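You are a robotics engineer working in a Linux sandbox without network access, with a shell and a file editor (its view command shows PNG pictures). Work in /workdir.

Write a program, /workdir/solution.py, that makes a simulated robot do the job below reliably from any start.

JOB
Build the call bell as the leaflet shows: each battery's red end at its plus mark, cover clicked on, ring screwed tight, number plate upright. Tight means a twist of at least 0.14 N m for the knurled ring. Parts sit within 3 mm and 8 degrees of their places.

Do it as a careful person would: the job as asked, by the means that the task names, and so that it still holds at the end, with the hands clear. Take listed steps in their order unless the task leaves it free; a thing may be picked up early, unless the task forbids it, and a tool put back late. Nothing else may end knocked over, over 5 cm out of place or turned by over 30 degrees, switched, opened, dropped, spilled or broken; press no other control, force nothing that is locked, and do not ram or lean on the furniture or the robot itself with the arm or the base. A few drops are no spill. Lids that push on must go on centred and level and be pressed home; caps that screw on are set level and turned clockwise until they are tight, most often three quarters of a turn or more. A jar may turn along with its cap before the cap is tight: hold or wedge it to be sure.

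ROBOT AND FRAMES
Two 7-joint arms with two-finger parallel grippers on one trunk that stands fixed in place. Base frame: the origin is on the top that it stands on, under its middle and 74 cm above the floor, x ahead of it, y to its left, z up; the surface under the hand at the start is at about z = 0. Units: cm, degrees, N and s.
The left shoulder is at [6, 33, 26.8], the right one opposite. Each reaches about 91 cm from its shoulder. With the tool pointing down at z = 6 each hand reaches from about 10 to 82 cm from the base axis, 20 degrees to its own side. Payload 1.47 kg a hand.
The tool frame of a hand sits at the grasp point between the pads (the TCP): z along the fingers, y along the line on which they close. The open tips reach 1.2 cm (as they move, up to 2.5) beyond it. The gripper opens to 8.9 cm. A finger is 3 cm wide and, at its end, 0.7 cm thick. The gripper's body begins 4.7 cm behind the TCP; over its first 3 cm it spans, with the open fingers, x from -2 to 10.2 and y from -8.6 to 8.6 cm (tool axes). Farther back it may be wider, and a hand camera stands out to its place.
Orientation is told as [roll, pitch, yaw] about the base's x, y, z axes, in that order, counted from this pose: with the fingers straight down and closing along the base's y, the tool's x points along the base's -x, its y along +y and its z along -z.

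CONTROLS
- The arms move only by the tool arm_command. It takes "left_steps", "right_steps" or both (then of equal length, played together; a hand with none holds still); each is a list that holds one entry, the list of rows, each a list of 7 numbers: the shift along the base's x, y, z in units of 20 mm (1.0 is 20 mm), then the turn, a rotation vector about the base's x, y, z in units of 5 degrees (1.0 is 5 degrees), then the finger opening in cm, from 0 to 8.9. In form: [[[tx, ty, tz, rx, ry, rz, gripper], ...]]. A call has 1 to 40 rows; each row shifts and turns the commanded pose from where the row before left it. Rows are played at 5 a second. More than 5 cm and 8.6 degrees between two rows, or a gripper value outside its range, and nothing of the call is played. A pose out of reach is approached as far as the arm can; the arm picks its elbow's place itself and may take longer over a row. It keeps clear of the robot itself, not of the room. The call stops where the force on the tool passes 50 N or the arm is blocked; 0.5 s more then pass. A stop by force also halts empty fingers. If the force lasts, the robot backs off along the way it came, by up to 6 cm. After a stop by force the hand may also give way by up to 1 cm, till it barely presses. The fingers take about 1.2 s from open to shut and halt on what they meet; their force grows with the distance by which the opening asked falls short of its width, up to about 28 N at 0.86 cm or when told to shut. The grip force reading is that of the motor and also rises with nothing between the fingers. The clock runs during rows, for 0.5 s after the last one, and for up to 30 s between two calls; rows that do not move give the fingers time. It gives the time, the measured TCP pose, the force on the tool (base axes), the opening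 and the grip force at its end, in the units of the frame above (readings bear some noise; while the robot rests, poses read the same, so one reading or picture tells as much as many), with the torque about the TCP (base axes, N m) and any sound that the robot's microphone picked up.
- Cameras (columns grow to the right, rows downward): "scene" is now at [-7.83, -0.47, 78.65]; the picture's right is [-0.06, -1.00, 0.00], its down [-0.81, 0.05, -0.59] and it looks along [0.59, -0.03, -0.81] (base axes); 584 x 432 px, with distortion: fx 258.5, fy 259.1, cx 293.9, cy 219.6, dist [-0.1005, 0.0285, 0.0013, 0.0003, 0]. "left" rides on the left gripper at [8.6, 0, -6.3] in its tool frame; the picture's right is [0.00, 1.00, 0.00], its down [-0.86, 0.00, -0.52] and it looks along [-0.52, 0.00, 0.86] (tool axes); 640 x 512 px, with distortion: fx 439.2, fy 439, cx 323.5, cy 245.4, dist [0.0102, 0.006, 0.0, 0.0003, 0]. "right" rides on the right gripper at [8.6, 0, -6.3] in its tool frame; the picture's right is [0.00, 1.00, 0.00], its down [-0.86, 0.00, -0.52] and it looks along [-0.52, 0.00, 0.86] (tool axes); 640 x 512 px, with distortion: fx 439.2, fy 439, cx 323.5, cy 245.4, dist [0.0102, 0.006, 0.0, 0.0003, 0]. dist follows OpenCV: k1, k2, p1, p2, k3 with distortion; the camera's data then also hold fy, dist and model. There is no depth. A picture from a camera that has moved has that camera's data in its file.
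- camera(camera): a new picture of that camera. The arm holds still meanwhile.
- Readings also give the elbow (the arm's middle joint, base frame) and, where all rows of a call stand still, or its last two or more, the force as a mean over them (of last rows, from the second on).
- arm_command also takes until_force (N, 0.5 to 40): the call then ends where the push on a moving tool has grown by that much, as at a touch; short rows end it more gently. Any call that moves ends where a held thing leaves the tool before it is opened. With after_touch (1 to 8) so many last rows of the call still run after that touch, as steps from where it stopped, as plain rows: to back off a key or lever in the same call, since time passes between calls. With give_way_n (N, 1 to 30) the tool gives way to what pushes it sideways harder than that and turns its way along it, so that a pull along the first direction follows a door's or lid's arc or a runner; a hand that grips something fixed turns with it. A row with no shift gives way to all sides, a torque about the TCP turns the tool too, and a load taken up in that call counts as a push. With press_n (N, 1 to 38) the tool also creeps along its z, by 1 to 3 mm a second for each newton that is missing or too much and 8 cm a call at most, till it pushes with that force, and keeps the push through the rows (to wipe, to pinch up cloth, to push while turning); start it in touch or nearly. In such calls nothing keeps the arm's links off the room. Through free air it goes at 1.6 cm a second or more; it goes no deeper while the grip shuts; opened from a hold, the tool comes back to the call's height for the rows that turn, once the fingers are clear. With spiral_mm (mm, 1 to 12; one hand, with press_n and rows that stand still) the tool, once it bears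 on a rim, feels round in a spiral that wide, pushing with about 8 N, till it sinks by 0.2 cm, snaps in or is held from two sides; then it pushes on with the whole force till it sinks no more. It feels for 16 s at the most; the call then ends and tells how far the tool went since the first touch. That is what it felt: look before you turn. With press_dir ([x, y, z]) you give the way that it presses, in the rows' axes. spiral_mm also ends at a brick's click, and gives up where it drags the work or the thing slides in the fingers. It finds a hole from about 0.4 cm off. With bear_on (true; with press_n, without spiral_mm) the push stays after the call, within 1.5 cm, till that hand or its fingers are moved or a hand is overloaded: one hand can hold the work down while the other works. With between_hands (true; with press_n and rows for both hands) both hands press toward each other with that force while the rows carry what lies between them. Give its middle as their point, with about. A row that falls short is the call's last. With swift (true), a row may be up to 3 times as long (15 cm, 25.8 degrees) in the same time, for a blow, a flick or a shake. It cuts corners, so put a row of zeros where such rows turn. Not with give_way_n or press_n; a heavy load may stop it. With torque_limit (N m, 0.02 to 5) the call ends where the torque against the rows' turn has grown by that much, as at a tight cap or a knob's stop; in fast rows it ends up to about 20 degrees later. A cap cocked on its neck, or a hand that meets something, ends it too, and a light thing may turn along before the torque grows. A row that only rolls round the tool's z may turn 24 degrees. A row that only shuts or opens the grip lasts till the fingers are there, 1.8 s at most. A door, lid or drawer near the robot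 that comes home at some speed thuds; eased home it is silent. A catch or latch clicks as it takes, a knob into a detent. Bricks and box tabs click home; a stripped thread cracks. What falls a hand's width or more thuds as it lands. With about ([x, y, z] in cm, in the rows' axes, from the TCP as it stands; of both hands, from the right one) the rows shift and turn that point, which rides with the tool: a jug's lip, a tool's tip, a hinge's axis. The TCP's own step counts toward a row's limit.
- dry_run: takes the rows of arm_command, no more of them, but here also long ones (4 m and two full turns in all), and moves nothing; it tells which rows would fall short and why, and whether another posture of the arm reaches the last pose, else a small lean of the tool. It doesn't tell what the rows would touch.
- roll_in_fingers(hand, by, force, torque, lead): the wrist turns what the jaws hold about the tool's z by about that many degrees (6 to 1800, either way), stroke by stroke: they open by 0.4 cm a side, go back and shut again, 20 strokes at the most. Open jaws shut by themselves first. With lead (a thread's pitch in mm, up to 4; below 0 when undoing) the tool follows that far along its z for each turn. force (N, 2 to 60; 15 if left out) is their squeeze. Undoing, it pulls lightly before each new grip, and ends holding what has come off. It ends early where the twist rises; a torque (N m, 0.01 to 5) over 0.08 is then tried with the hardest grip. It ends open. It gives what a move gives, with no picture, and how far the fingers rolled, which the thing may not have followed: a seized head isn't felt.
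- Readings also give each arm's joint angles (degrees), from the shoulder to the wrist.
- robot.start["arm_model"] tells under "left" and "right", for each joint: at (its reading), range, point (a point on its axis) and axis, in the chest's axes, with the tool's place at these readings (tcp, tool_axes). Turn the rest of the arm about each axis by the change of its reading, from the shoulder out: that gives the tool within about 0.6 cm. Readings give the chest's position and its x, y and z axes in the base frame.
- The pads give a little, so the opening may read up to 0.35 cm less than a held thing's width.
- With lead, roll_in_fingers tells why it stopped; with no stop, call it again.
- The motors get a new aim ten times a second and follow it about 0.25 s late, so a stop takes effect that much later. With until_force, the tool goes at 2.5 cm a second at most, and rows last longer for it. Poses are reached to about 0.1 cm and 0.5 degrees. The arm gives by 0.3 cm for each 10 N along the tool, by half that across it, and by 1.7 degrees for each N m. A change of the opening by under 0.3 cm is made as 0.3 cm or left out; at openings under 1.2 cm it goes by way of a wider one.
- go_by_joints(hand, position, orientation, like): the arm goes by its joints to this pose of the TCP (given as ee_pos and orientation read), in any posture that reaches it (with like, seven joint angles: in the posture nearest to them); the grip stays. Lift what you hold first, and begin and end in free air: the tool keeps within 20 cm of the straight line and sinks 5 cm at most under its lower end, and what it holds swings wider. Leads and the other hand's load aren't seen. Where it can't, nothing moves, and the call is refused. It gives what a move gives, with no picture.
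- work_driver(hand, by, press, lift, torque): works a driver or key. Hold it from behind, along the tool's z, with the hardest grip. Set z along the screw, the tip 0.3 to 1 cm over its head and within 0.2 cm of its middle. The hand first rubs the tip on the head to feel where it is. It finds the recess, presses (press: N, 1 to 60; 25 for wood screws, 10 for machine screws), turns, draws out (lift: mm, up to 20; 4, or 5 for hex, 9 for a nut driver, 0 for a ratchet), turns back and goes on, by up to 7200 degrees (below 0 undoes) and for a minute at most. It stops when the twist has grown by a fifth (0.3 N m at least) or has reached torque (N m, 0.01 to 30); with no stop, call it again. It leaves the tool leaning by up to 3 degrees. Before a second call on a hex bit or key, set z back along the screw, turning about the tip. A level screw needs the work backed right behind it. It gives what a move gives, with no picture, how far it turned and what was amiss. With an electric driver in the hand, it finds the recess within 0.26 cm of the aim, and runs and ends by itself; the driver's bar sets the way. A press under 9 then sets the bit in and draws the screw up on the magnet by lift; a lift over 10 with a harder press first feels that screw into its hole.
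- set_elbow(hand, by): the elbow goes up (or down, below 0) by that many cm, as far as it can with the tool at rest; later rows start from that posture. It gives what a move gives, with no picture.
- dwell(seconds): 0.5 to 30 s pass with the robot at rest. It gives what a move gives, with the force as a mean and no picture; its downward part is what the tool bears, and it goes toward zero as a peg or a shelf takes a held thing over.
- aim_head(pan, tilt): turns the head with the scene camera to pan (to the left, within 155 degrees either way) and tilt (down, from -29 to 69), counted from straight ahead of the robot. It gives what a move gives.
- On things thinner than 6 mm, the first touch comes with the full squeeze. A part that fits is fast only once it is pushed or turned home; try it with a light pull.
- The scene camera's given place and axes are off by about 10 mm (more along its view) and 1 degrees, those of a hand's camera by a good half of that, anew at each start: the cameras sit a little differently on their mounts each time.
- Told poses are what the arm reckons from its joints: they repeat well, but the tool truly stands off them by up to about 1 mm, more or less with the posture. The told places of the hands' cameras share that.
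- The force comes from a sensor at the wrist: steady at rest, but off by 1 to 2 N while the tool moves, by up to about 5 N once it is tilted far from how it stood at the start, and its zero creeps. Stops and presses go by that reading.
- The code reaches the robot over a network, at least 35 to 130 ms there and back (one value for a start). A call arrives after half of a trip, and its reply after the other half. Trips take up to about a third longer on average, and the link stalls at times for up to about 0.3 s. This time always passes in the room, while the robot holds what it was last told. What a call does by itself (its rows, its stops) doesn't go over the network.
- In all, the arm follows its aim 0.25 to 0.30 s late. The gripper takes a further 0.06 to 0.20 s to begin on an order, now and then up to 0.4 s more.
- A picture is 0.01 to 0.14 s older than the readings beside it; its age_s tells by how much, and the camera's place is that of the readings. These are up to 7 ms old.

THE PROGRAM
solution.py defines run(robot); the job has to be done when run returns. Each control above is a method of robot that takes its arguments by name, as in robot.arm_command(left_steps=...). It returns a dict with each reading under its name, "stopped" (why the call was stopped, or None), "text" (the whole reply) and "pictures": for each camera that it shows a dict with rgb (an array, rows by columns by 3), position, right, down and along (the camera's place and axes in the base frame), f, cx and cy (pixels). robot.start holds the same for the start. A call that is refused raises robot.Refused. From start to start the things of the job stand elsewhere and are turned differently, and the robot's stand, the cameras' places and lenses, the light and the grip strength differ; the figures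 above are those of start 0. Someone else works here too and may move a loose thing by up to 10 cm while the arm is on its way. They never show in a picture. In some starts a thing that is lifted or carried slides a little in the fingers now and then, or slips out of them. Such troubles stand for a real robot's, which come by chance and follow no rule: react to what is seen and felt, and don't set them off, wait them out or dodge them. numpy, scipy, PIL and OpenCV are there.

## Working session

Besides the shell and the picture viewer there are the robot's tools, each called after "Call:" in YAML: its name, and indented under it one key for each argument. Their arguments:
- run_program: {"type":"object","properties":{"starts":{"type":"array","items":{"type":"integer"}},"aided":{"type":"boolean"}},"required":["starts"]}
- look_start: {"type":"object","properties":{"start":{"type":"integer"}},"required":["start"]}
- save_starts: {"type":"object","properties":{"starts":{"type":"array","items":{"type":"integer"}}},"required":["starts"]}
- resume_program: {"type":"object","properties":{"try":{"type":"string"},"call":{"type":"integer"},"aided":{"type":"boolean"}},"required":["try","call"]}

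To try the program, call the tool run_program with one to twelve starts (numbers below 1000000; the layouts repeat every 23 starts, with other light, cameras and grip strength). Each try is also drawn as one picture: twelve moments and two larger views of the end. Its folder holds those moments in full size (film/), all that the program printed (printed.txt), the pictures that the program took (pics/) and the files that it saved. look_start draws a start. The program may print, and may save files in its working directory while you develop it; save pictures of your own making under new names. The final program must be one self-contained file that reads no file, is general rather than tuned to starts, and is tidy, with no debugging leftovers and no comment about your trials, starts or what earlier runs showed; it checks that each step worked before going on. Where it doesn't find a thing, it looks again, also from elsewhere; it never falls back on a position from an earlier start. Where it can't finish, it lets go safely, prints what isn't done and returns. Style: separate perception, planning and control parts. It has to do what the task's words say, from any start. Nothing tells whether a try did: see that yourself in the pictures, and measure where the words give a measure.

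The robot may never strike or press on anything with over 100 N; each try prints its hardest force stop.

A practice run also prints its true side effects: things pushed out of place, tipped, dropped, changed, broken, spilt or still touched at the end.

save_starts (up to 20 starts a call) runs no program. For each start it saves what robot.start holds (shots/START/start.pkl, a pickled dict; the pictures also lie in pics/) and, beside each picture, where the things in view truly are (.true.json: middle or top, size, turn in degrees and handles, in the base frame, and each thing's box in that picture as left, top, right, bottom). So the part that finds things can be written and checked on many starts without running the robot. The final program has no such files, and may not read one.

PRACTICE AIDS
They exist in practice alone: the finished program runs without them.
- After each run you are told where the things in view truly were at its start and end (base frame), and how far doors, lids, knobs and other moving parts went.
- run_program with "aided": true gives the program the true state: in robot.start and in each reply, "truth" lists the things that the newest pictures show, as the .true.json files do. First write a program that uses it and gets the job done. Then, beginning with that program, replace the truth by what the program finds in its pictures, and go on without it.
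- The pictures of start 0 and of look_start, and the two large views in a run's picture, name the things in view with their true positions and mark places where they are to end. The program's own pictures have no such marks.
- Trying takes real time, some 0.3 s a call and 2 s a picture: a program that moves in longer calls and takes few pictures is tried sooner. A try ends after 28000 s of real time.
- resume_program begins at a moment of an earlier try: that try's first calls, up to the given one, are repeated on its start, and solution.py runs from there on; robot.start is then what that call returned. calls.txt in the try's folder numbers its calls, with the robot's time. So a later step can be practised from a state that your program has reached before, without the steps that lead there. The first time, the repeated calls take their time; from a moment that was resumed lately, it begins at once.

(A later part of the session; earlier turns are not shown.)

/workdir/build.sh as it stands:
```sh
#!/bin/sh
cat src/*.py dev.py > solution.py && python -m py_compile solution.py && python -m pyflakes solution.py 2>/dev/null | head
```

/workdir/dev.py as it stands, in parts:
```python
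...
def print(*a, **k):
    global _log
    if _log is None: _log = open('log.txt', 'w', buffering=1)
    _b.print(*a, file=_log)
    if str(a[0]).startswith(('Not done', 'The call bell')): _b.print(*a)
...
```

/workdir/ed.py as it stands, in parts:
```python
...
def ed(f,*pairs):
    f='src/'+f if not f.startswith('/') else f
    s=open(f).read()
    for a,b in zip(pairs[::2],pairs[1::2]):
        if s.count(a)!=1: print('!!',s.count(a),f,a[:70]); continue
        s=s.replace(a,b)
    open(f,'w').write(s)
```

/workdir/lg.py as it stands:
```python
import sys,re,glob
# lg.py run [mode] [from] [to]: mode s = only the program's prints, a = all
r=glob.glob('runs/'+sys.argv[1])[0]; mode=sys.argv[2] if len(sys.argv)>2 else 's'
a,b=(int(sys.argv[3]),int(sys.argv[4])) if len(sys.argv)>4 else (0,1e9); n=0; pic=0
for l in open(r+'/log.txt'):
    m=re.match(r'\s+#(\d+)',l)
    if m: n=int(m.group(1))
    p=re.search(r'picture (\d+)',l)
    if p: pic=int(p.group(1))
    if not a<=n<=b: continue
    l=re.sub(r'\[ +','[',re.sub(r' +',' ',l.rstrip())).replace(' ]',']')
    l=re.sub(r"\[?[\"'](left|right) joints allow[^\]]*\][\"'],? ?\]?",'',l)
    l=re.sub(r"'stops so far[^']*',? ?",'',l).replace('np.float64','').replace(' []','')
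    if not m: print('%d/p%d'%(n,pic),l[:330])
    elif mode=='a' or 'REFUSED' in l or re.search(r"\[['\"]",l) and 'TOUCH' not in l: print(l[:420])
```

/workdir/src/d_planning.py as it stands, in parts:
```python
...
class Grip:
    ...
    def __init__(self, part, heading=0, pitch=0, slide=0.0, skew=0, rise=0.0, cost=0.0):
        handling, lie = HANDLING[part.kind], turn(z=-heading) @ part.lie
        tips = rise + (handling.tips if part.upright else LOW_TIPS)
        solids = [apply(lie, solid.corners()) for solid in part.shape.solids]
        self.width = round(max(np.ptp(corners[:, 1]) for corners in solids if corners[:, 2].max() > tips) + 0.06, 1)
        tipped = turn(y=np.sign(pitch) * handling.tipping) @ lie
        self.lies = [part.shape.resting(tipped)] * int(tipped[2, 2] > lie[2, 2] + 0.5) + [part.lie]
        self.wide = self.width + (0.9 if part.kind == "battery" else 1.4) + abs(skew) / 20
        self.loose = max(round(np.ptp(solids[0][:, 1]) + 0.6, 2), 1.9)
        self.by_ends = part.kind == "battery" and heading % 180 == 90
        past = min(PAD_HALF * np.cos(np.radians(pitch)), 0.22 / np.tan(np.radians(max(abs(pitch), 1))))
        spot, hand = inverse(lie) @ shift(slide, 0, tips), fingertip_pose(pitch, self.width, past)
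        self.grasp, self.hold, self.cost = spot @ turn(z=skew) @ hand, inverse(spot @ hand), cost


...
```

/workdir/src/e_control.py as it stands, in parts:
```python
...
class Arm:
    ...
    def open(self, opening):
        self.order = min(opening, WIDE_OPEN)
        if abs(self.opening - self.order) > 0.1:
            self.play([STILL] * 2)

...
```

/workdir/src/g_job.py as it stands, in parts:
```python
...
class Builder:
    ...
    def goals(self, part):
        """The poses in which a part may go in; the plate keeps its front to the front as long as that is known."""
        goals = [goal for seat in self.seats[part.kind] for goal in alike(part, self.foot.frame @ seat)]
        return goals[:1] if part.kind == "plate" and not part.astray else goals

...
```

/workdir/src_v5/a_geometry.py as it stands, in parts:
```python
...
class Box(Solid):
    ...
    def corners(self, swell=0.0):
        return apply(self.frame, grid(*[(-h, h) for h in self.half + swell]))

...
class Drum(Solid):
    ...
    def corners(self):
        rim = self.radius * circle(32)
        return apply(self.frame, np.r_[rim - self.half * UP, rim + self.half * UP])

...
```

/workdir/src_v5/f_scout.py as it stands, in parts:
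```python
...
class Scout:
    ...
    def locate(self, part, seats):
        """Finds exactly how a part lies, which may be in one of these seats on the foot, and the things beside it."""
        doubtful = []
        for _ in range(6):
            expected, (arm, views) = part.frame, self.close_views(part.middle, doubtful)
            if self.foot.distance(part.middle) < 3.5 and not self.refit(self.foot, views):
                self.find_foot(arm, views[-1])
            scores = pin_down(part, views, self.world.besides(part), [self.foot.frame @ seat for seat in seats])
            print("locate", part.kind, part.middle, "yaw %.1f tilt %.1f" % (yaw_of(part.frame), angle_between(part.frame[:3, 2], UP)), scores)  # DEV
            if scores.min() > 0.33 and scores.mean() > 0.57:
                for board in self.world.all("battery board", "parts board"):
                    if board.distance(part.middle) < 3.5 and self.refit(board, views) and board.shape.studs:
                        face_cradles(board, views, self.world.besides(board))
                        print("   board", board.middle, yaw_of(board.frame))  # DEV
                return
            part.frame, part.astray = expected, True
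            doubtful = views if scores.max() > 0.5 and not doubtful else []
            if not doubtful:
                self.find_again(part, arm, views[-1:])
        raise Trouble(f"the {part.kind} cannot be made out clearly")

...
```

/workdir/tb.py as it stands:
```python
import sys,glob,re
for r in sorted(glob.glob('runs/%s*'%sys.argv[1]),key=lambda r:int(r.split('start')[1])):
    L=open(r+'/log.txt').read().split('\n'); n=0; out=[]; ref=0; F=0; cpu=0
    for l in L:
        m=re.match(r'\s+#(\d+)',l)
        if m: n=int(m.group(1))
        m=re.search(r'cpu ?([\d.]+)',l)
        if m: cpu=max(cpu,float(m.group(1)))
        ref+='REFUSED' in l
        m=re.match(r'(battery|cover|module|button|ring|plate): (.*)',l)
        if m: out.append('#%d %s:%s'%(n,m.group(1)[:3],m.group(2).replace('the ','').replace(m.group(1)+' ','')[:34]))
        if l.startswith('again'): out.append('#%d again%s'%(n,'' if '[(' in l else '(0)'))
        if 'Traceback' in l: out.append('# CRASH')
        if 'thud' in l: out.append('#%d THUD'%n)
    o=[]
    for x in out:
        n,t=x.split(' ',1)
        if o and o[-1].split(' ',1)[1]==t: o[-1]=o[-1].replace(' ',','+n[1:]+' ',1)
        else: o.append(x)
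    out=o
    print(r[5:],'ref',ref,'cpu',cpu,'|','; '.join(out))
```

```bash
cd /workdir && python tb.py 028 | cut -c1-330; python sc.py 028_start108 | cut -c1-170; python sc.py 028_start105 | tail -5 | cut -c1-200
```

```text
028_start100 ref 0 cpu 10.9 | #227 rin:slipped out of fingers
028_start101 ref 0 cpu 10.8 | #35 bat:slipped out of fingers; #48 bat:fingers met something on way down; #146 cov:slipped out of fingers
028_start102 ref 0 cpu 11.1 | 
028_start103 ref 0 cpu 11.2 | 
028_start104 ref 0 cpu 11.0 | 
028_start105 ref 0 cpu 11.9 | #72 bat:left hand met something on its way; #83,92 bat:fingers met something on way down
028_start106 ref 2 cpu 14.3 | 
028_start107 ref 0 cpu 11.0 | 
028_start108 ref 0 cpu 11.2 | #70,89,102,114,126,138,149,160,174,185,195,206,219,230,241,252 bat:fingers met something on way down
028_start109 ref 0 cpu 11.2 | #197 but:fingers did not close on it
028_start110 ref 0 cpu 11.7 | #91 bat:slipped out of fingers
028_start111 ref 0 cpu 11.1 | 

22/p9 bat (27.5 19.8 1.6) y14 t0 s75/76 plan 5.1 chk0.92 held l25 w1.36 i0.62 pl0.6 touch0.47 touchcpu0.0>-0.11
48/p15 bat (48.5 7.8 2.4) y65 t0 s72/66 pressed0.02
60/p17 bat (48.5 7.8 2.2) y66 t0 s78/74
64/p19 bat (19.1 20.4 0.7) y15 t0 s63/56 plan 16.5 chk0.78 [the fingers met something on the way down]
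74/p22 bat (19.3 20.4 0.7) y15 t0 s67/73 plan 18.8 chk0.89 [the fingers met something on the way down]
94/p28 bat (19.1 20.5 0.7) y14 t0 s71/71 plan 18.9 chk0.88 [the fingers met something on the way down]
108/p31 bat (19.2 20.4 0.7) y15 t0 s74/70 plan 17.5 chk0.84 [the fingers met something on the way down]
119/p34 bat (19.2 20.4 0.7) y14 t0 s57/75 plan 18.8 chk0.89 [the fingers met something on the way down]
132/p37 bat (19.1 20.4 0.7) y15 t0 s83/64 plan 19.7 chk0.83 [the fingers met something on the way down]
144/p40 bat (19.2 20.4 0.7) y15 t0 s73/69 plan 20.0 chk0.83 [the fingers met something on the way down]
153/p43 bat (19.3 20.4 0.7) y15 t0 s78/73 plan 20.0 chk0.84 [the fingers met something on the way down]
165/p46 bat (19.3 20.4 0.7) y15 t0 s70/74 plan 21.7 chk0.61 [the fingers met something on the way down]
179/p49 bat (19.2 20.6 0.7) y15 t0 s65/73 plan 14.0 chk0.91 [the fingers met something on the way down]
189/p52 bat (19.1 20.5 0.7) y15 t0 s75/74 plan 17.3 chk0.80 [the fingers met something on the way down]
199/p55 bat (19.1 20.7 0.7) y15 t0 s79/75 plan 19.7 chk0.97 [the fingers met something on the way down]
211/p58 bat (19.2 20.8 0.7) y15 t0 s62/75 plan 20.1 chk0.97 [the fingers met something on the way down]
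223/p61 bat (19.2 20.7 0.7) y15 t0 s70/74 plan 20.4 chk0.82 [the fingers met something on the way down]
236/p64 bat (19.1 20.6 0.7) y15 t0 s67/79 plan 21.1 chk0.97 [the fingers met something on the way down]
245/p67 bat (19.2 20.7 0.7) y15 t0 s66/78 plan 21.0 chk0.95 [the fingers met something on the way down] [battery, cover, module, button, ring, plate (the]
278/p70 rin (74.9 11.8 2.1) y-8 t0 s83/78 plan 1.8 chk0.86 held l12 w5.57 i0.95 pl0.4 touch-0.03
303/p76 rin (47.9 13.2 3.0) y-134 t0 s81/72 st210:0.04 st210:0.00 st210:0.03 st210:-0.21
345/p82 pla (70.9 2.8 4.0) y-168 t0 s49/61
350/p84 pla (70.8 2.7 4.1) y-167 t0 s62/61 plan 2.1 chk0.88 held l12 w0.48 i0.79 pl0.8 touch1.06 touchcpu0.0>0.07
374/p90 pla (53.9 11.0 4.4) y106 t0 s74/83 [The call bell is built.]
```

```bash
cd /workdir && python lg.py 028_start108 a 60 92 | cut -c1-230 | grep -v " go l\| go r"; grep "^stock" runs/028_start108/log.txt | sed 's/np.float64//g' | cut -c1-700; cat e23.py | head -20; python e23.py 028_start108:18,19,20,21,22,26
```

```text
 #60 picture 17 left cpu 0.0
60/p17  refit foot [0.57 0.37] [0.05 0.02 -0.03 0. -0. 0.29]
60/p17 locate battery [48.52 7.79 2.2] yaw 65.5 tilt 0.0 [0.78 0.74]
60/p17  misfit 0.12 -0.20 0.1
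 #62 picture 18 left cpu 0.0
 #64 picture 19 left cpu 0.0
64/p19  level 0.58 0.85 tilt 0.2
64/p19 locate battery [19.12 20.44 0.7] yaw 14.6 tilt 0.0 [0.63 0.56]
64/p19  refit battery board [0.61 0.48] [-0.17 -0.05 -0. -0. -0. -0.55]
64/p19  board [23.1 10.52 0.48] -168.3877608924156
64/p19  misfit 34.68 -1.70 129.0
64/p19 plans [('left', (16.5), 3.6), ('left', (16.5), 3.6), ('right', (16.5), 4.0), ('left', (16.6), 4.6)]
 #65 t115 cpu4.9 ar l [18.57, 17.28, 11.92] [0.0, -12.9, 74.9] F [0.0, 0.2, -0.3] Mz 0.0 w 4.2
 #67 picture 20 left cpu 0.0
67/p20  check battery 0.78 [0.07 0.06 -0. -0. 0.01 0.43]
 #68 t122 cpu0.0 ar l [19.2, 20.46, 5.76] [0.0, 23.7, -74.9] F [0.2, -0.6, -0.2] Mz 0.01 w 4.2 {'until_force': 12}
 #69 t125 cpu0.0 ar l [19.25, 20.47, 4.05] [0.1, 24.1, -74.9] F [0.2, -1.0, 0.7] Mz 0.02 w 4.2 {'until_force': 5} ['stopped in row 9 (left hand): TOUCHt']
 #70 t126 cpu0.0 ar l [19.17, 20.49, 5.82] [-0.4, 23.9, -75.1] F [0.2, -0.8, -0.3] Mz 0.01 w 4.2
70/p20 battery: the fingers met something on the way down
 #72 picture 21 left cpu 0.0
 #74 picture 22 left cpu 0.0
74/p22  level 0.66 0.66 tilt 1.2
74/p22 locate battery [19.27 20.38 0.68] yaw 15.1 tilt 0.0 [0.67 0.73]
74/p22  refit battery board [0.24 0.88] [0.14 0.07 -0.02 -0.01 -0.01 -0.2]
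74/p22  board [23.24 10.59 0.48] -168.5834764311062
74/p22  misfit 34.53 -1.72 129.5
74/p22 plans [('right', (18.8), 5.6), ('left', (18.9), 5.6), ('left', (19.8), 4.4), ('left', (20.0), 6.8)]
 #78 picture 23 right cpu 0.0
 #80 picture 24 right cpu 0.0
 #82 picture 25 right cpu 0.0
82/p25 calibrate [1. 1. 1. 1.] [-0.2255, -0.119, 0.5181, 0.1809, -0.0346, 0.15]
 #83 t149 cpu0.2 ar r [68.09, -20.1, 42.03] [-0.1, 31.0, -164.9] F [-0.2, -0.2, -1.0] Mz 0.0 w 4.2
 #86 picture 26 right cpu 0.0
86/p26  check battery 0.89 [-0.16 0.13 -0. 0. -0.01 -0.15]
 #87 t156 cpu0.0 ar r [19.08, 20.45, 5.84] [-0.1, 34.7, -75.0] F [0.3, -0.3, -0.5] Mz 0.04 w 4.2 {'until_force': 12}
 #88 t158 cpu0.0 ar r [19.12, 20.46, 4.19] [0.1, 35.0, -74.9] F [0.4, -0.3, 0.7] Mz 0.01 w 4.2 {'until_force': 5} ['stopped in row 9 (right hand): TOUCHt']
 #89 t160 cpu0.0 ar r [19.0, 20.45, 5.7] [0.1, 34.9, -74.8] F [0.2, -0.1, -0.7] Mz 0.02 w 4.2
89/p26 battery: the fingers met something on the way down
 #91 picture 27 right cpu 0.0
stock [('leaflet', [46.3, -12.8, 13.2], -1, 0.64), ('foot', [47.1, 9.7, 1.3], -24, 0.0), ('battery board', [23.2, 10.5, 0.5], -169, 0.72), ('parts board', [66.3, 14.8, 1.0], -177, 0.72), ('battery', [27.6, 19.6, 1.7], 13, 0.83), ('battery', [19.3, 20.1, 0.7], 14, 0.81), ('cover', [21.1, 5.2, 2.1], -180, 0.84), ('module', [72.7, 20.9, 2.0], 103, 0.77), ('button', [75.5, 13.9, 1.7], -106, 0.79), ('ring', [64.0, 12.8, 2.1], -16, 0.89), ('plate', [66.7, 7.2, 4.0], -176, 0.81)]
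import sys,cv2,numpy as np
ims=[]
for a in sys.argv[1:]:
    run,ns=a.split(':')
    for n in map(int,ns.split(',')):
        im=cv2.imread('runs/%s/v%03d.png'%(run,n))[60:512,100:552]; im=cv2.resize((255*(im/255.)**.7).astype(np.uint8),(330,330),interpolation=cv2.INTER_AREA); cv2.putText(im,run[9:]+':%d'%n,(5,20),0,.6,(0,255,0),2); ims.append(im)
c=5 if len(ims)>8 else 4; ims+=[ims[0]*0]*(-len(ims)%c); cv2.imwrite('v/a.png',np.vstack([np.hstack(ims[i:i+c]) for i in range(0,len(ims),c)]))
```

View /workdir/v/a.png

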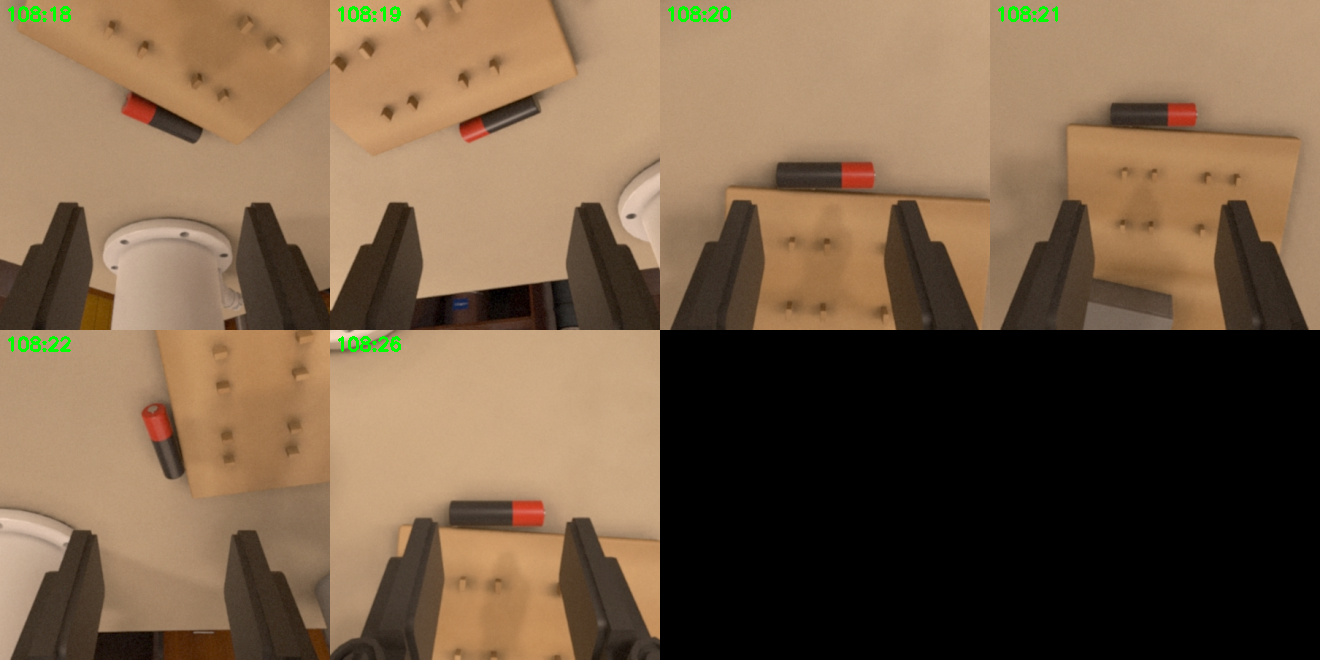

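```bash
cd /workdir && cat > p1.py <<'E'
from ed import ed
ed('d_planning.py',
'''        self.width = round(max(np.ptp(corners[:, 1]) for corners in solids if corners[:, 2].max() > tips) + 0.06, 1)
''','''        self.width = round(np.ptp(np.concatenate([corners[:, 1] for corners in solids if corners[:, 2].max() > tips])) + 0.06, 1)
''',
'''np.ptp(solids[0][:, 1])''','''np.ptp(np.concatenate(solids)[:, 1])''')
ed('g_job.py',
'''the plate keeps its front to the front as long as that is known."""''','''the plate, printed on both faces, keeps its front unless it has fallen."""''',
'''part.kind == "plate" and not part.astray''','''part.kind == "plate" and part.upright''')
E
python p1.py; python e23.py 028_start105:81,82,83,84,21,22,24,25; python sc.py 028_start105 60 125 | cut -c1-200;  python lg.py 028_start105 a 66 94 | cut -c1-200 | grep " ar \| board"; sed -n 1,110p src/c2_search.py
```

```text
63/p17 bat (50.8 4.6 2.5) y-164 t0 s79/73
67/p19 bat (28.7 13.2 1.7) y-35 t0 s74/80 plan 9.9 chk0.96 [the left hand met something on its way]
76/p22 bat (28.6 13.3 1.7) y-35 t0 s81/83 plan 10.9 chk0.97 [the fingers met something on the way down]
87/p25 bat (28.6 13.3 1.7) y-36 t0 s76/75 plan 11.2 chk0.99 [the fingers met something on the way down]
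96/p28 bat (28.7 13.2 1.8) y-35 t0 s81/74 plan 10.6 chk1.00 held l44 w1.41 i0.79 pl1.9 touch0.52 touchcpu0.0>-0.06
67/p19  refit battery board [0.62 0.81] [0.02 -0.01 0.01 0.01 0.01 0.17]
67/p19  board [32.03 10.89 0.48] 175.32981115652504
 #68 t125 cpu5.5 ar l [31.08, 14.69, 12.92] [0.0, -13.2, -150.0] F [0.3, 0.4, 0.5] Mz 0.0 w 2.27
 #71 t130 cpu0.0 ar l [27.62, 14.01, 8.95] [-0.1, 33.9, 144.5] F [0.4, -0.3, 0.4] Mz -0.01 w 2.27 {'until_force': 12} ["stopped in row 3 (left hand): the arm was blocked (arm near the robot's body); t
 #72 t132 cpu0.0 ar l [28.61, 13.2, 6.89] [0.0, 34.0, 145.0] F [0.5, 0.3, 0.3] Mz -0.05 w 2.27
76/p22  refit battery board [0.6 0.75] [-0.05 0.11 -0. -0. 0. -0.39]
76/p22  board [31.98 11.01 0.48] 174.94130726919576
 #77 t144 cpu5.7 ar l [26.54, 11.15, 12.94] [-0.1, -12.9, 44.8] F [0.4, 0.5, 0.7] Mz 0.01 w 4.16
 #80 t148 cpu0.0 ar l [28.58, 13.33, 6.35] [0.0, 0.0, 54.7] F [0.5, 0.7, 1.3] Mz 0.01 w 4.16 {'until_force': 12}
 #81 t149 cpu0.0 ar l [28.69, 13.24, 6.48] [0.0, 0.0, 54.7] F [0.0, 0.3, 0.6] Mz 0.0 w 4.16 {'until_force': 12}
 #82 t151 cpu0.0 ar l [28.72, 13.24, 4.76] [0.0, 0.0, 54.7] F [0.4, 0.5, 1.6] Mz 0.0 w 4.16 {'until_force': 5} ['stopped in row 8 (left hand): TOUCHt']
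 #83 t152 cpu0.0 ar l [28.64, 13.24, 6.45] [0.0, 0.0, 55.2] F [0.4, 0.5, 0.1] Mz 0.0 w 4.16
87/p25  refit battery board [0.67 0.94] [0. -0.05 -0.01 -0. 0.01 -0.01]
87/p25  board [31.98 10.95 0.48] 174.92938946773899
 #90 t167 cpu0.0 ar l [28.73, 13.22, 6.38] [0.0, -0.2, -125.6] F [0.8, 0.6, 0.7] Mz 0.0 w 4.16 {'until_force': 12}
 #91 t169 cpu0.0 ar l [28.78, 13.18, 4.78] [0.2, 0.2, -125.1] F [0.8, 0.3, 1.5] Mz 0.0 w 4.16 {'until_force': 5} ['stopped in row 8 (left hand): TOUCHt']
 #92 t170 cpu0.0 ar l [28.68, 13.26, 6.44] [-0.1, -0.2, -125.1] F [0.5, 0.2, 0.6] Mz 0.01 w 4.16
# ======================================================================================
# Perception: searching the pictures for things
# ======================================================================================

def ramp(values, zero, one):
    return np.clip((values - zero) / (one - zero), 0, 1)


def tones(view):
    """Lightness, redness and blueness of each pixel, on a log scale on which the table is zero."""
    logs = np.log((view.rgb * (120 / view.camera.table).astype(np.float32) + 6) / 126)
    return 0.6 * logs[..., 0] + 0.4 * logs[..., 1], logs[..., 0] - logs[..., 1], logs[..., 2] - logs[..., 1]


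def likeness(view, colour):
    """How much each pixel looks like that colour, from 0 to 1."""
    if colour not in view.cache:
        light, red, blue = tones(view)
        pale, ruddy = blue - red, red + 0.45 * blue
        view.cache[colour] = {
            "red": lambda: ramp(ruddy, 0.2, 0.4) * np.maximum(ramp(red + 0.8 * light, 0.2, 0.4), ramp(red, 0.78, 0.95)),
            "cloth": lambda: ramp(ruddy, 0.35, 0.5) * ramp(light, -1.5, -1.2) * ramp(red, 1.0, 0.85),
            "green": lambda: ramp(red, -0.05, -0.18) * ramp(blue, 0.03, -0.08) * ramp(light, 0.55, 0.35),
            "brass": lambda: np.maximum(ramp(blue, -0.28, -0.45) * ramp(red, -0.25, -0.1) * ramp(ruddy, 0.25, 0.1),
                                        ramp(light, 0.4, 0.55) * ramp(pale, 0.1, -0.1)),
            "dark": lambda: ramp(light, -0.25, -0.7) * ramp(ruddy, 0.45, 0.3) * ramp(blue, -0.55, -0.35),
            "white": lambda: ramp(pale, 0.04, 0.12) * ramp(light, -0.4, -0.1),
            "grey": lambda: ramp(pale, 0.02, 0.14) * ramp(light, 0.1, -0.1) * ramp(light, -1.1, -0.8) * ramp(ruddy, 0.1, 0.04),
            "drab": lambda: ramp(pale, 0.0, 0.07) * ramp(light, 0.1, -0.1) * ramp(light, -1.3, -1.0) * ramp(ruddy, 0.1, 0.04),
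            "print": lambda: ramp(pale, 0.04, 0.11) * ramp(light, -1.0, -0.6) * ramp(ruddy, 0.1, 0.04),
            "cream": lambda: ramp(pale, -0.24, -0.12) * ramp(light, -0.8, -0.4) * ramp(ruddy, 0.15, 0.08),
            "ink": lambda: lettering(view, light),
            "blank": lambda: likeness(view, "cream") * (1 - likeness(view, "ink")),
            "wood": lambda: ramp(pale, -0.12, -0.24) * ramp(blue, -0.55, -0.38) * ramp(ruddy, 0.25, 0.12) * ramp(red, 0, 0.08),
        }[colour]().astype(np.float16)
    return view.cache[colour]


def lettering(view, light):
    """How much each pixel seems to lie among thin dark strokes on a light ground."""
    size = max(2, round(0.55 * view.focal[0] / view.eye[2]))
    strokes = cv2.morphologyEx(light, cv2.MORPH_BLACKHAT, np.ones((2 * size + 1, 2 * size + 1)))
    return cv2.dilate(ramp(strokes, 0.25, 0.5) * ramp(light + strokes, -0.6, -0.3), np.ones((size | 1, size | 1)))


def edge_pixels(view):
    """Which pixels lie on an edge, and for each pixel the direction of the normal."""
    lifted = 16 * np.sqrt(view.rgb + 10)
    dx, dy = cv2.Sobel(lifted, cv2.CV_32F, 1, 0), cv2.Sobel(lifted, cv2.CV_32F, 0, 1)
    xx, xy, yy = (dx * dx).sum(2), (dx * dy).sum(2), (dy * dy).sum(2)
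    strength, direction = np.sqrt(xx + yy), 0.5 * np.arctan2(2 * xy, xx - yy)
    low = max(14.0, 2.8 * float(np.median(strength)))
    slopes = [(4 * strength * wave(direction)).astype(np.int16) for wave in (np.cos, np.sin)]
    return cv2.Canny(*slopes, 4 * low, 7 * low, L2gradient=True) > 0, direction


def edge_distances(view):
    """For eight directions of the normal, each pixel's distance from the nearest edge that runs so."""
    if "edges" not in view.cache:
        edges, direction = edge_pixels(view)
        view.cache["edges"] = np.stack([
            np.minimum(cv2.distanceTransform(np.uint8(~(edges & (np.cos(2 * direction - k * np.pi / 4) > 0.7))), cv2.DIST_L2, 3), 60)
            for k in range(8)]).astype(np.float16)
    return view.cache["edges"]


def open_pixels(view, things):
    """The part of the picture that shows neither the robot nor one of the things."""
    mask = np.zeros(view.rgb.shape[:2], np.uint8)
    mask[2:-2, 2:-2] = 1
    bodies = [apply(thing.frame, solid.corners()) for thing in things if "board" not in thing.kind
              for solid in thing.shape.solids] + view.robot_bodies
    if view.tool is not None:
        swell = 0.1 if view.camera.calibrated else 1.0
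        bodies += [apply(view.tool, box.corners(swell)) for box in finger_boxes(view.opening) + link_boxes(view.opening)]
    for corners in bodies:
        ahead = apply(inverse(view.frame), corners)[:, 2] > 0.6
        if ahead.any():
            cv2.fillConvexPoly(mask, cv2.convexHull(np.int32(np.rint(view.project(corners[ahead])))), 0)
    return mask


def scatter(frame, pivot, values):
    """Copies of a pose, each shifted and turned about the pivot by a row of values."""
    turns = Rotation.from_rotvec(values[:, 3:], degrees=True).as_matrix()
    frames = np.tile(frame, (len(values), 1, 1))
    frames[:, :3, :3] = turns @ frame[:3, :3]
    frames[:, :3, 3] = pivot + turns @ (frame[:3, 3] - pivot) + values[:, :3]
    return frames


class Search:
    """Looks for a thing in some views, leaving out the other things' pixels and what lies behind its supports."""

    def __init__(self, thing, views, others, supports=(), fallen=False):
        self.thing, self.shape, self.views, self.supports = thing, thing.shape, views, supports
        fallen = fallen or not thing.upright
        self.paint = fallen and self.shape.falls.paint or self.shape.paint
        self.mistakes = range(0, 360, 45) if fallen else self.shape.mistakes
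        self.masks = [open_pixels(view, others) for view in views]
        self.random = np.random.default_rng(0)

    def colour_score(self, frames):
        """For each pose, how well the colours are there where the thing would have them."""
        score = 1.0
        for colour, points in self.paint.items():
            hits, seen = 0.0, 0.15
            for view, mask in zip(self.views, self.masks):
                pixels = view.project(apply(frames, points))
                visible = view.read(mask, pixels)
```

View /workdir/v/a.png

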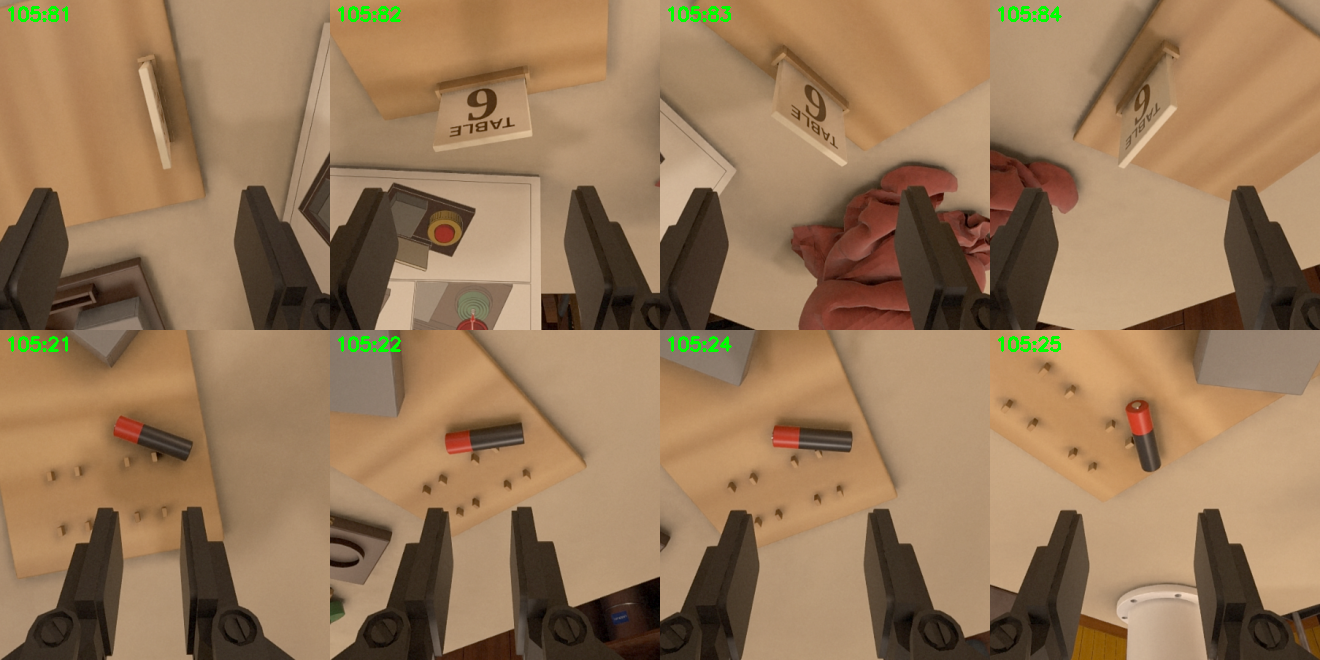

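```bash
cd /workdir && cat > e43.py <<'E'
import re,glob,numpy as np,sys
S={};C={}
for f in sorted(sum([glob.glob('runs/%s*/log.txt'%p) for p in sys.argv[1:]],[])):
    pic=0
    for l in open(f):
        p=re.search(r'picture (\d+)',l); pic=int(p.group(1)) if p else pic
        m=re.match(r'locate (\w+) \[(.*?)\] yaw (\S+) tilt (\S+) \[(.*?)\]',l)
        if m: S.setdefault(m.group(1),[]).append((np.mean([float(x) for x in m.group(5).split()]),f[5:8]+f[14:-8]+':%d'%pic))
        m=re.match(r'   check (\w+) (\S+)',l)
        if m: C.setdefault(m.group(1),[]).append((float(m.group(2)),f[5:8]+f[14:-8]+':%d'%pic))
for D in S,C:
  for k,v in D.items(): v.sort(); print(k,len(v),'med %.2f'%v[len(v)//2][0],' '.join('%.2f(%s)'%a for a in v[:9]))
  print()
E
python e43.py 023 024 027 028; sed -n 110,191p src/c2_search.py
```

```text
battery 271 med 0.76 0.00(0234:113) 0.00(0234:128) 0.00(0234:143) 0.00(0234:158) 0.00(0234:173) 0.00(0234:23) 0.00(0234:38) 0.00(0234:53) 0.00(0234:68)
cover 112 med 0.80 0.13(0244:36) 0.55(02726:70) 0.61(02719:72) 0.66(02719:49) 0.68(02719:39) 0.70(02726:47) 0.72(02415:69) 0.73(02415:77) 0.73(028100:29)
module 90 med 0.74 0.00(02339:51) 0.55(02415:107) 0.58(02421:45) 0.61(02325:48) 0.61(02415:99) 0.62(02415:93) 0.62(0247:64) 0.62(0247:43) 0.62(0247:61)
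button 71 med 0.77 0.00(02325:56) 0.60(02424:47) 0.62(02412:63) 0.66(02415:117) 0.67(0243:60) 0.68(028109:56) 0.68(028103:53) 0.69(02415:111) 0.71(02421:47)
ring 77 med 0.76 0.50(028103:61) 0.58(02726:16) 0.60(02412:85) 0.64(02415:125) 0.65(0239:71) 0.66(02413:68) 0.67(02314:59) 0.68(0239:77) 0.68(02719:32)
plate 87 med 0.73 0.12(02413:151) 0.13(02413:154) 0.33(02413:104) 0.34(02413:136) 0.35(02413:89) 0.36(02413:125) 0.36(02413:81) 0.38(02413:170) 0.39(02413:92)

battery 101 med 0.92 0.61(028108:47) 0.75(02328:13) 0.78(028108:20) 0.79(0243:19) 0.80(028108:53) 0.82(02420:10) 0.82(0244:27) 0.82(028108:62) 0.83(0234:20)
cover 43 med 0.93 0.70(028101:44) 0.73(02719:41) 0.75(028110:34) 0.79(02413:34) 0.80(02421:30) 0.80(02726:34) 0.81(0247:30) 0.81(02726:73) 0.82(02415:70)
module 57 med 0.83 0.00(0247:44) 0.00(0247:53) 0.00(0247:71) 0.13(0247:50) 0.14(0247:62) 0.16(0247:56) 0.17(0247:74) 0.20(0247:59) 0.20(0247:65)
button 40 med 0.82 0.00(02325:54) 0.69(02415:112) 0.71(02311:54) 0.72(02419:48) 0.73(02412:72) 0.73(02421:54) 0.73(02424:48) 0.75(02714:100) 0.75(02714:96)
ring 43 med 0.88 0.37(0239:72) 0.67(0239:78) 0.71(02421:64) 0.79(028100:56) 0.82(02341:56) 0.82(028100:60) 0.83(02726:27) 0.84(02413:62) 0.84(02714:22)
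plate 39 med 0.89 0.24(02413:100) 0.25(02413:97) 0.73(02714:10) 0.76(02341:71) 0.76(028107:68) 0.77(028102:69) 0.78(02726:10) 0.79(02719:114) 0.79(028104:68)

                visible = view.read(mask, pixels)
                hits = hits + (visible * view.read(likeness(view, colour), pixels)).mean(1, dtype=float)
                seen = seen + visible.mean(1)
            score = score * (hits / seen) ** (1 / len(self.paint))
        return score

    def edge_score(self, frames, outlines, slack):
        """For each pose, the share of its outlines that lies within about slack cm of an edge."""
        hits, seen = 0.0, 0.15
        for view, mask, (points, normals) in zip(self.views, self.masks, outlines):
            if len(points):
                pixels = view.project(apply(frames, points))
                bins = np.rint(np.arctan2(normals[:, 1], normals[:, 0]) * 8 / np.pi).astype(int) % 8
                tolerance = max(1.5, slack * view.focal[0] / np.linalg.norm(frames[0, :3, 3] - view.eye))
                gaps = edge_distances(view)[(bins, *view.indices(pixels))].astype(np.float32)
                visible = view.read(mask, pixels)
                hits = hits + (visible / (1 + (gaps / tolerance) ** 2)).mean(1)
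                seen = seen + visible.mean(1)
        return hits / seen

    def outlines(self, thing):
        result = []
        for view in self.views:
            size = thing.shape.reach * view.focal[0] / np.linalg.norm(thing.middle - view.eye)
            result.append(outline(thing, view, self.supports, np.clip(size / 7, 3, 22)))
        return result

    def score(self, thing):
        frames = thing.frame[None]
        return float(np.sqrt(self.colour_score(frames) * self.edge_score(frames, self.outlines(thing), 0.05))[0])

    def refine(self, frame, spread, rounds=12, count=160, axes=np.eye(3)):
        """The best pose near the given one, by drawing poses ever closer around the best ones."""
        thing = self.thing.at(frame)
        root = np.kron(np.eye(2), axes) * spread
        covariance = root @ root.T
        for index in range(rounds):
            if index % 3 == 0:
                outlines = self.outlines(thing)
            values = self.random.normal(size=(count, 6)) @ np.linalg.cholesky(covariance + 1e-8 * np.eye(6)).T
            frames = scatter(thing.frame, thing.middle, values)
            slack = 0.32 * np.sqrt(np.trace(covariance[:3, :3]))
            best = values[np.argsort(self.colour_score(frames) + 1.5 * self.edge_score(frames, outlines, slack))[-count // 9:]]
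            thing.frame = scatter(thing.frame, thing.middle, best.mean(0)[None])[0]
            covariance = 0.35 * covariance + 0.65 * best.T @ best / len(best)
        return thing

    def guesses(self, rests, allowed, count):
        """Likely poses, each one of the resting poses shifted and turned on the table, that lie well apart."""
        colour, points = list(self.paint.items())[-1]
        frames = []
        for view, mask in zip(self.views, self.masks):
            rows, columns = np.nonzero((likeness(view, colour) > 0.5) & (mask > 0))
            if len(rows):
                chosen = self.random.integers(len(rows), size=2500)
                values = np.c_[np.zeros((2500, 5)), self.random.uniform(0, 360, 2500)]
                tries = scatter(np.eye(4), np.zeros(3), values) @ np.array(rests)[self.random.integers(len(rests), size=2500)]
                anchors = apply(tries, points[self.random.integers(len(points), size=2500)][:, None])[:, 0]
                tries[:, :2, 3] += (view.on_level(np.c_[columns, rows][chosen], anchors[:, 2:]) - anchors)[:, :2]
                frames.append(tries[allowed(tries[:, :3, 3])])
        frames = np.concatenate(frames) if frames else np.zeros((0, 4, 4))
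        scores = self.colour_score(frames) if len(frames) else np.zeros(0)
        result = []
        while len(result) < count and len(frames) and scores.max() > 0.25:
            result.append(frames[scores.argmax()])
            apart = np.linalg.norm(frames[:, :3, 3] - result[-1][:3, 3], axis=1) > 0.6 * self.shape.reach
            frames, scores = frames[apart], scores[apart]
        return result

    def find(self, rests, allowed, count):
        """Where the views may show the thing."""
        size = 0.12 * self.shape.reach + 0.3
        found = []
        for guess in self.guesses(rests, allowed, count):
            for yaw in self.mistakes:
                start = turned_about(apply(guess, self.shape.middle), yaw * UP, guess)
                thing = self.refine(start, (size, size, 0, 0, 0, 14), 9, 110)
                thing.score = self.score(thing)
                found.append(thing)
        return found
```

```bash
cd /workdir && cat > p1.py <<'E'
from ed import ed
ed('f_scout.py',
'''        for _ in range(6):
            expected,''','''        for enough in np.linspace(0.57, 0.47, 6):
            expected,''','scores.mean() > 0.57','scores.mean() > enough')
E
python p1.py; python sc.py 028_start103 200 300 | cut -c1-200; python lg.py 028_start109 a 188 203 | cut -c1-200 | grep -v " go "; python e23.py 028_start103:60,61,62,63 028_start109:50,51,52,53
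```

```text
 touch-0.04
208/p53 but (45.6 15.2 3.7) y38 t0 s75/61
212/p55 rin (68.0 8.9 2.0) y28 t0 s84/84 plan 1.1 chk0.88 held l-0 w5.38 i0.98 pl0.5 touch-0.05
237/p61 rin (45.6 15.3 3.0) y116 t0 s25/75
241/p63 rin (45.6 15.3 3.0) y-136 t0 s77/76 st210:0.02 st210:0.03 st210:0.03 st210:-0.20
282/p69 pla (67.9 2.4 3.9) y179 t0 s81/69 plan 1.8 chk0.89 held l0 w0.47 i1.00 pl0.6
 #189 picture 47 left cpu 0.0
189/p47  level 0.88 0.89 tilt 0.7
189/p47 locate button [74.51 7.14 1.74] yaw 73.8 tilt 0.0 [0.78 0.81]
189/p47  refit parts board [0.9 0.87] [-0.03 -0. -0.01 -0.01 -0.02 0.25]
189/p47  misfit 22.08 -2.00 0.0
189/p47 plans [('left', (2.8), 0.7), ('left', (3.2), 0.7), ('left', (3.5), 1.2), ('left', (3.6), 1.6)]
 #190 t289 cpu1.2 ar l [74.54, 10.07, 12.98] [-0.1, -13.0, -90.1] F [-0.7, -0.3, -1.1] Mz 0.03 w 4.49
 #192 picture 48 left cpu 0.0
192/p48  check button 0.83 [0.05 0.02 -0. -0.02 0.05 0.]
 #193 t293 cpu0.0 ar l [74.55, 7.14, 7.04] [0.1, 12.1, -166.1] F [0.5, -0.2, 0.0] Mz 0.01 w 4.49 {'until_force': 12}
 #194 t296 cpu0.0 ar l [74.56, 7.12, 4.11] [0.0, 12.1, -166.2] F [0.4, -0.1, 0.1] Mz 0.02 w 4.49 {'until_force': 5}
 #195 t298 cpu0.0 ar l [74.58, 7.08, 4.09] [-0.3, 12.2, -166.3] F [0.5, -0.1, 0.0] Mz 0.01 w 0.0
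 #196 t299 cpu0.0 ar l [74.58, 7.08, 4.08] [-0.3, 12.2, -166.3] F [0.4, -0.2, 0.0] Mz 0.01 w 4.59
 #197 t301 cpu0.0 ar l [74.5, 7.15, 7.05] [0.1, 11.6, -166.2] F [0.3, 0.0, -0.2] Mz 0.01 w 4.59
197/p48 button: the fingers did not close on it
 #200 picture 49 left cpu 0.0
 #202 picture 50 left cpu 0.0
202/p50  level 0.77 0.77 tilt 4.3
202/p50 locate button [73.4 12.25 1.69] yaw -122.1 tilt 0.0 [0.73 0.81]
202/p50  refit parts board [0.94 0.77] [-0. 0.01 -0.04 0.02 0. -0.07]
202/p50  misfit 21.01 -2.04 0.0
202/p50 plans [('left', (1.3), 0.7), ('left', (1.4), 0.0), ('left', (1.4), 0.0), ('left', (1.5), 0.0)]
```

View /workdir/v/a.png

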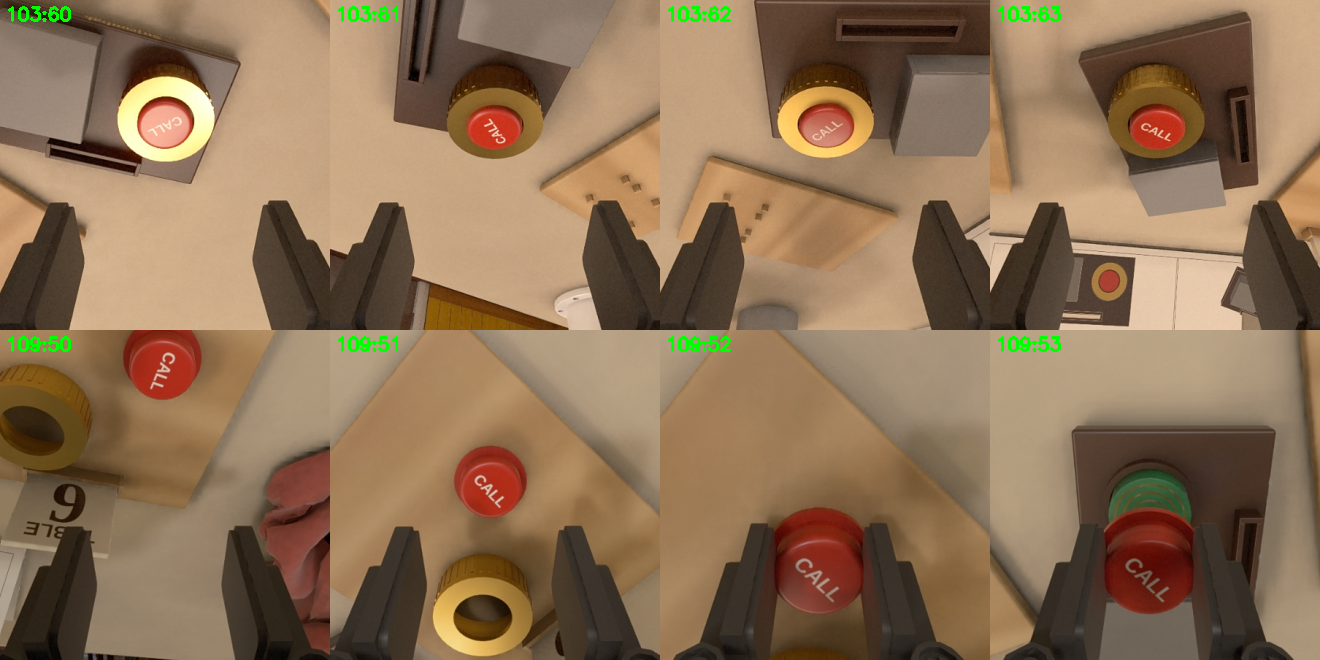

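```bash
cd /workdir && ./build.sh
```

```text
(no output)
```

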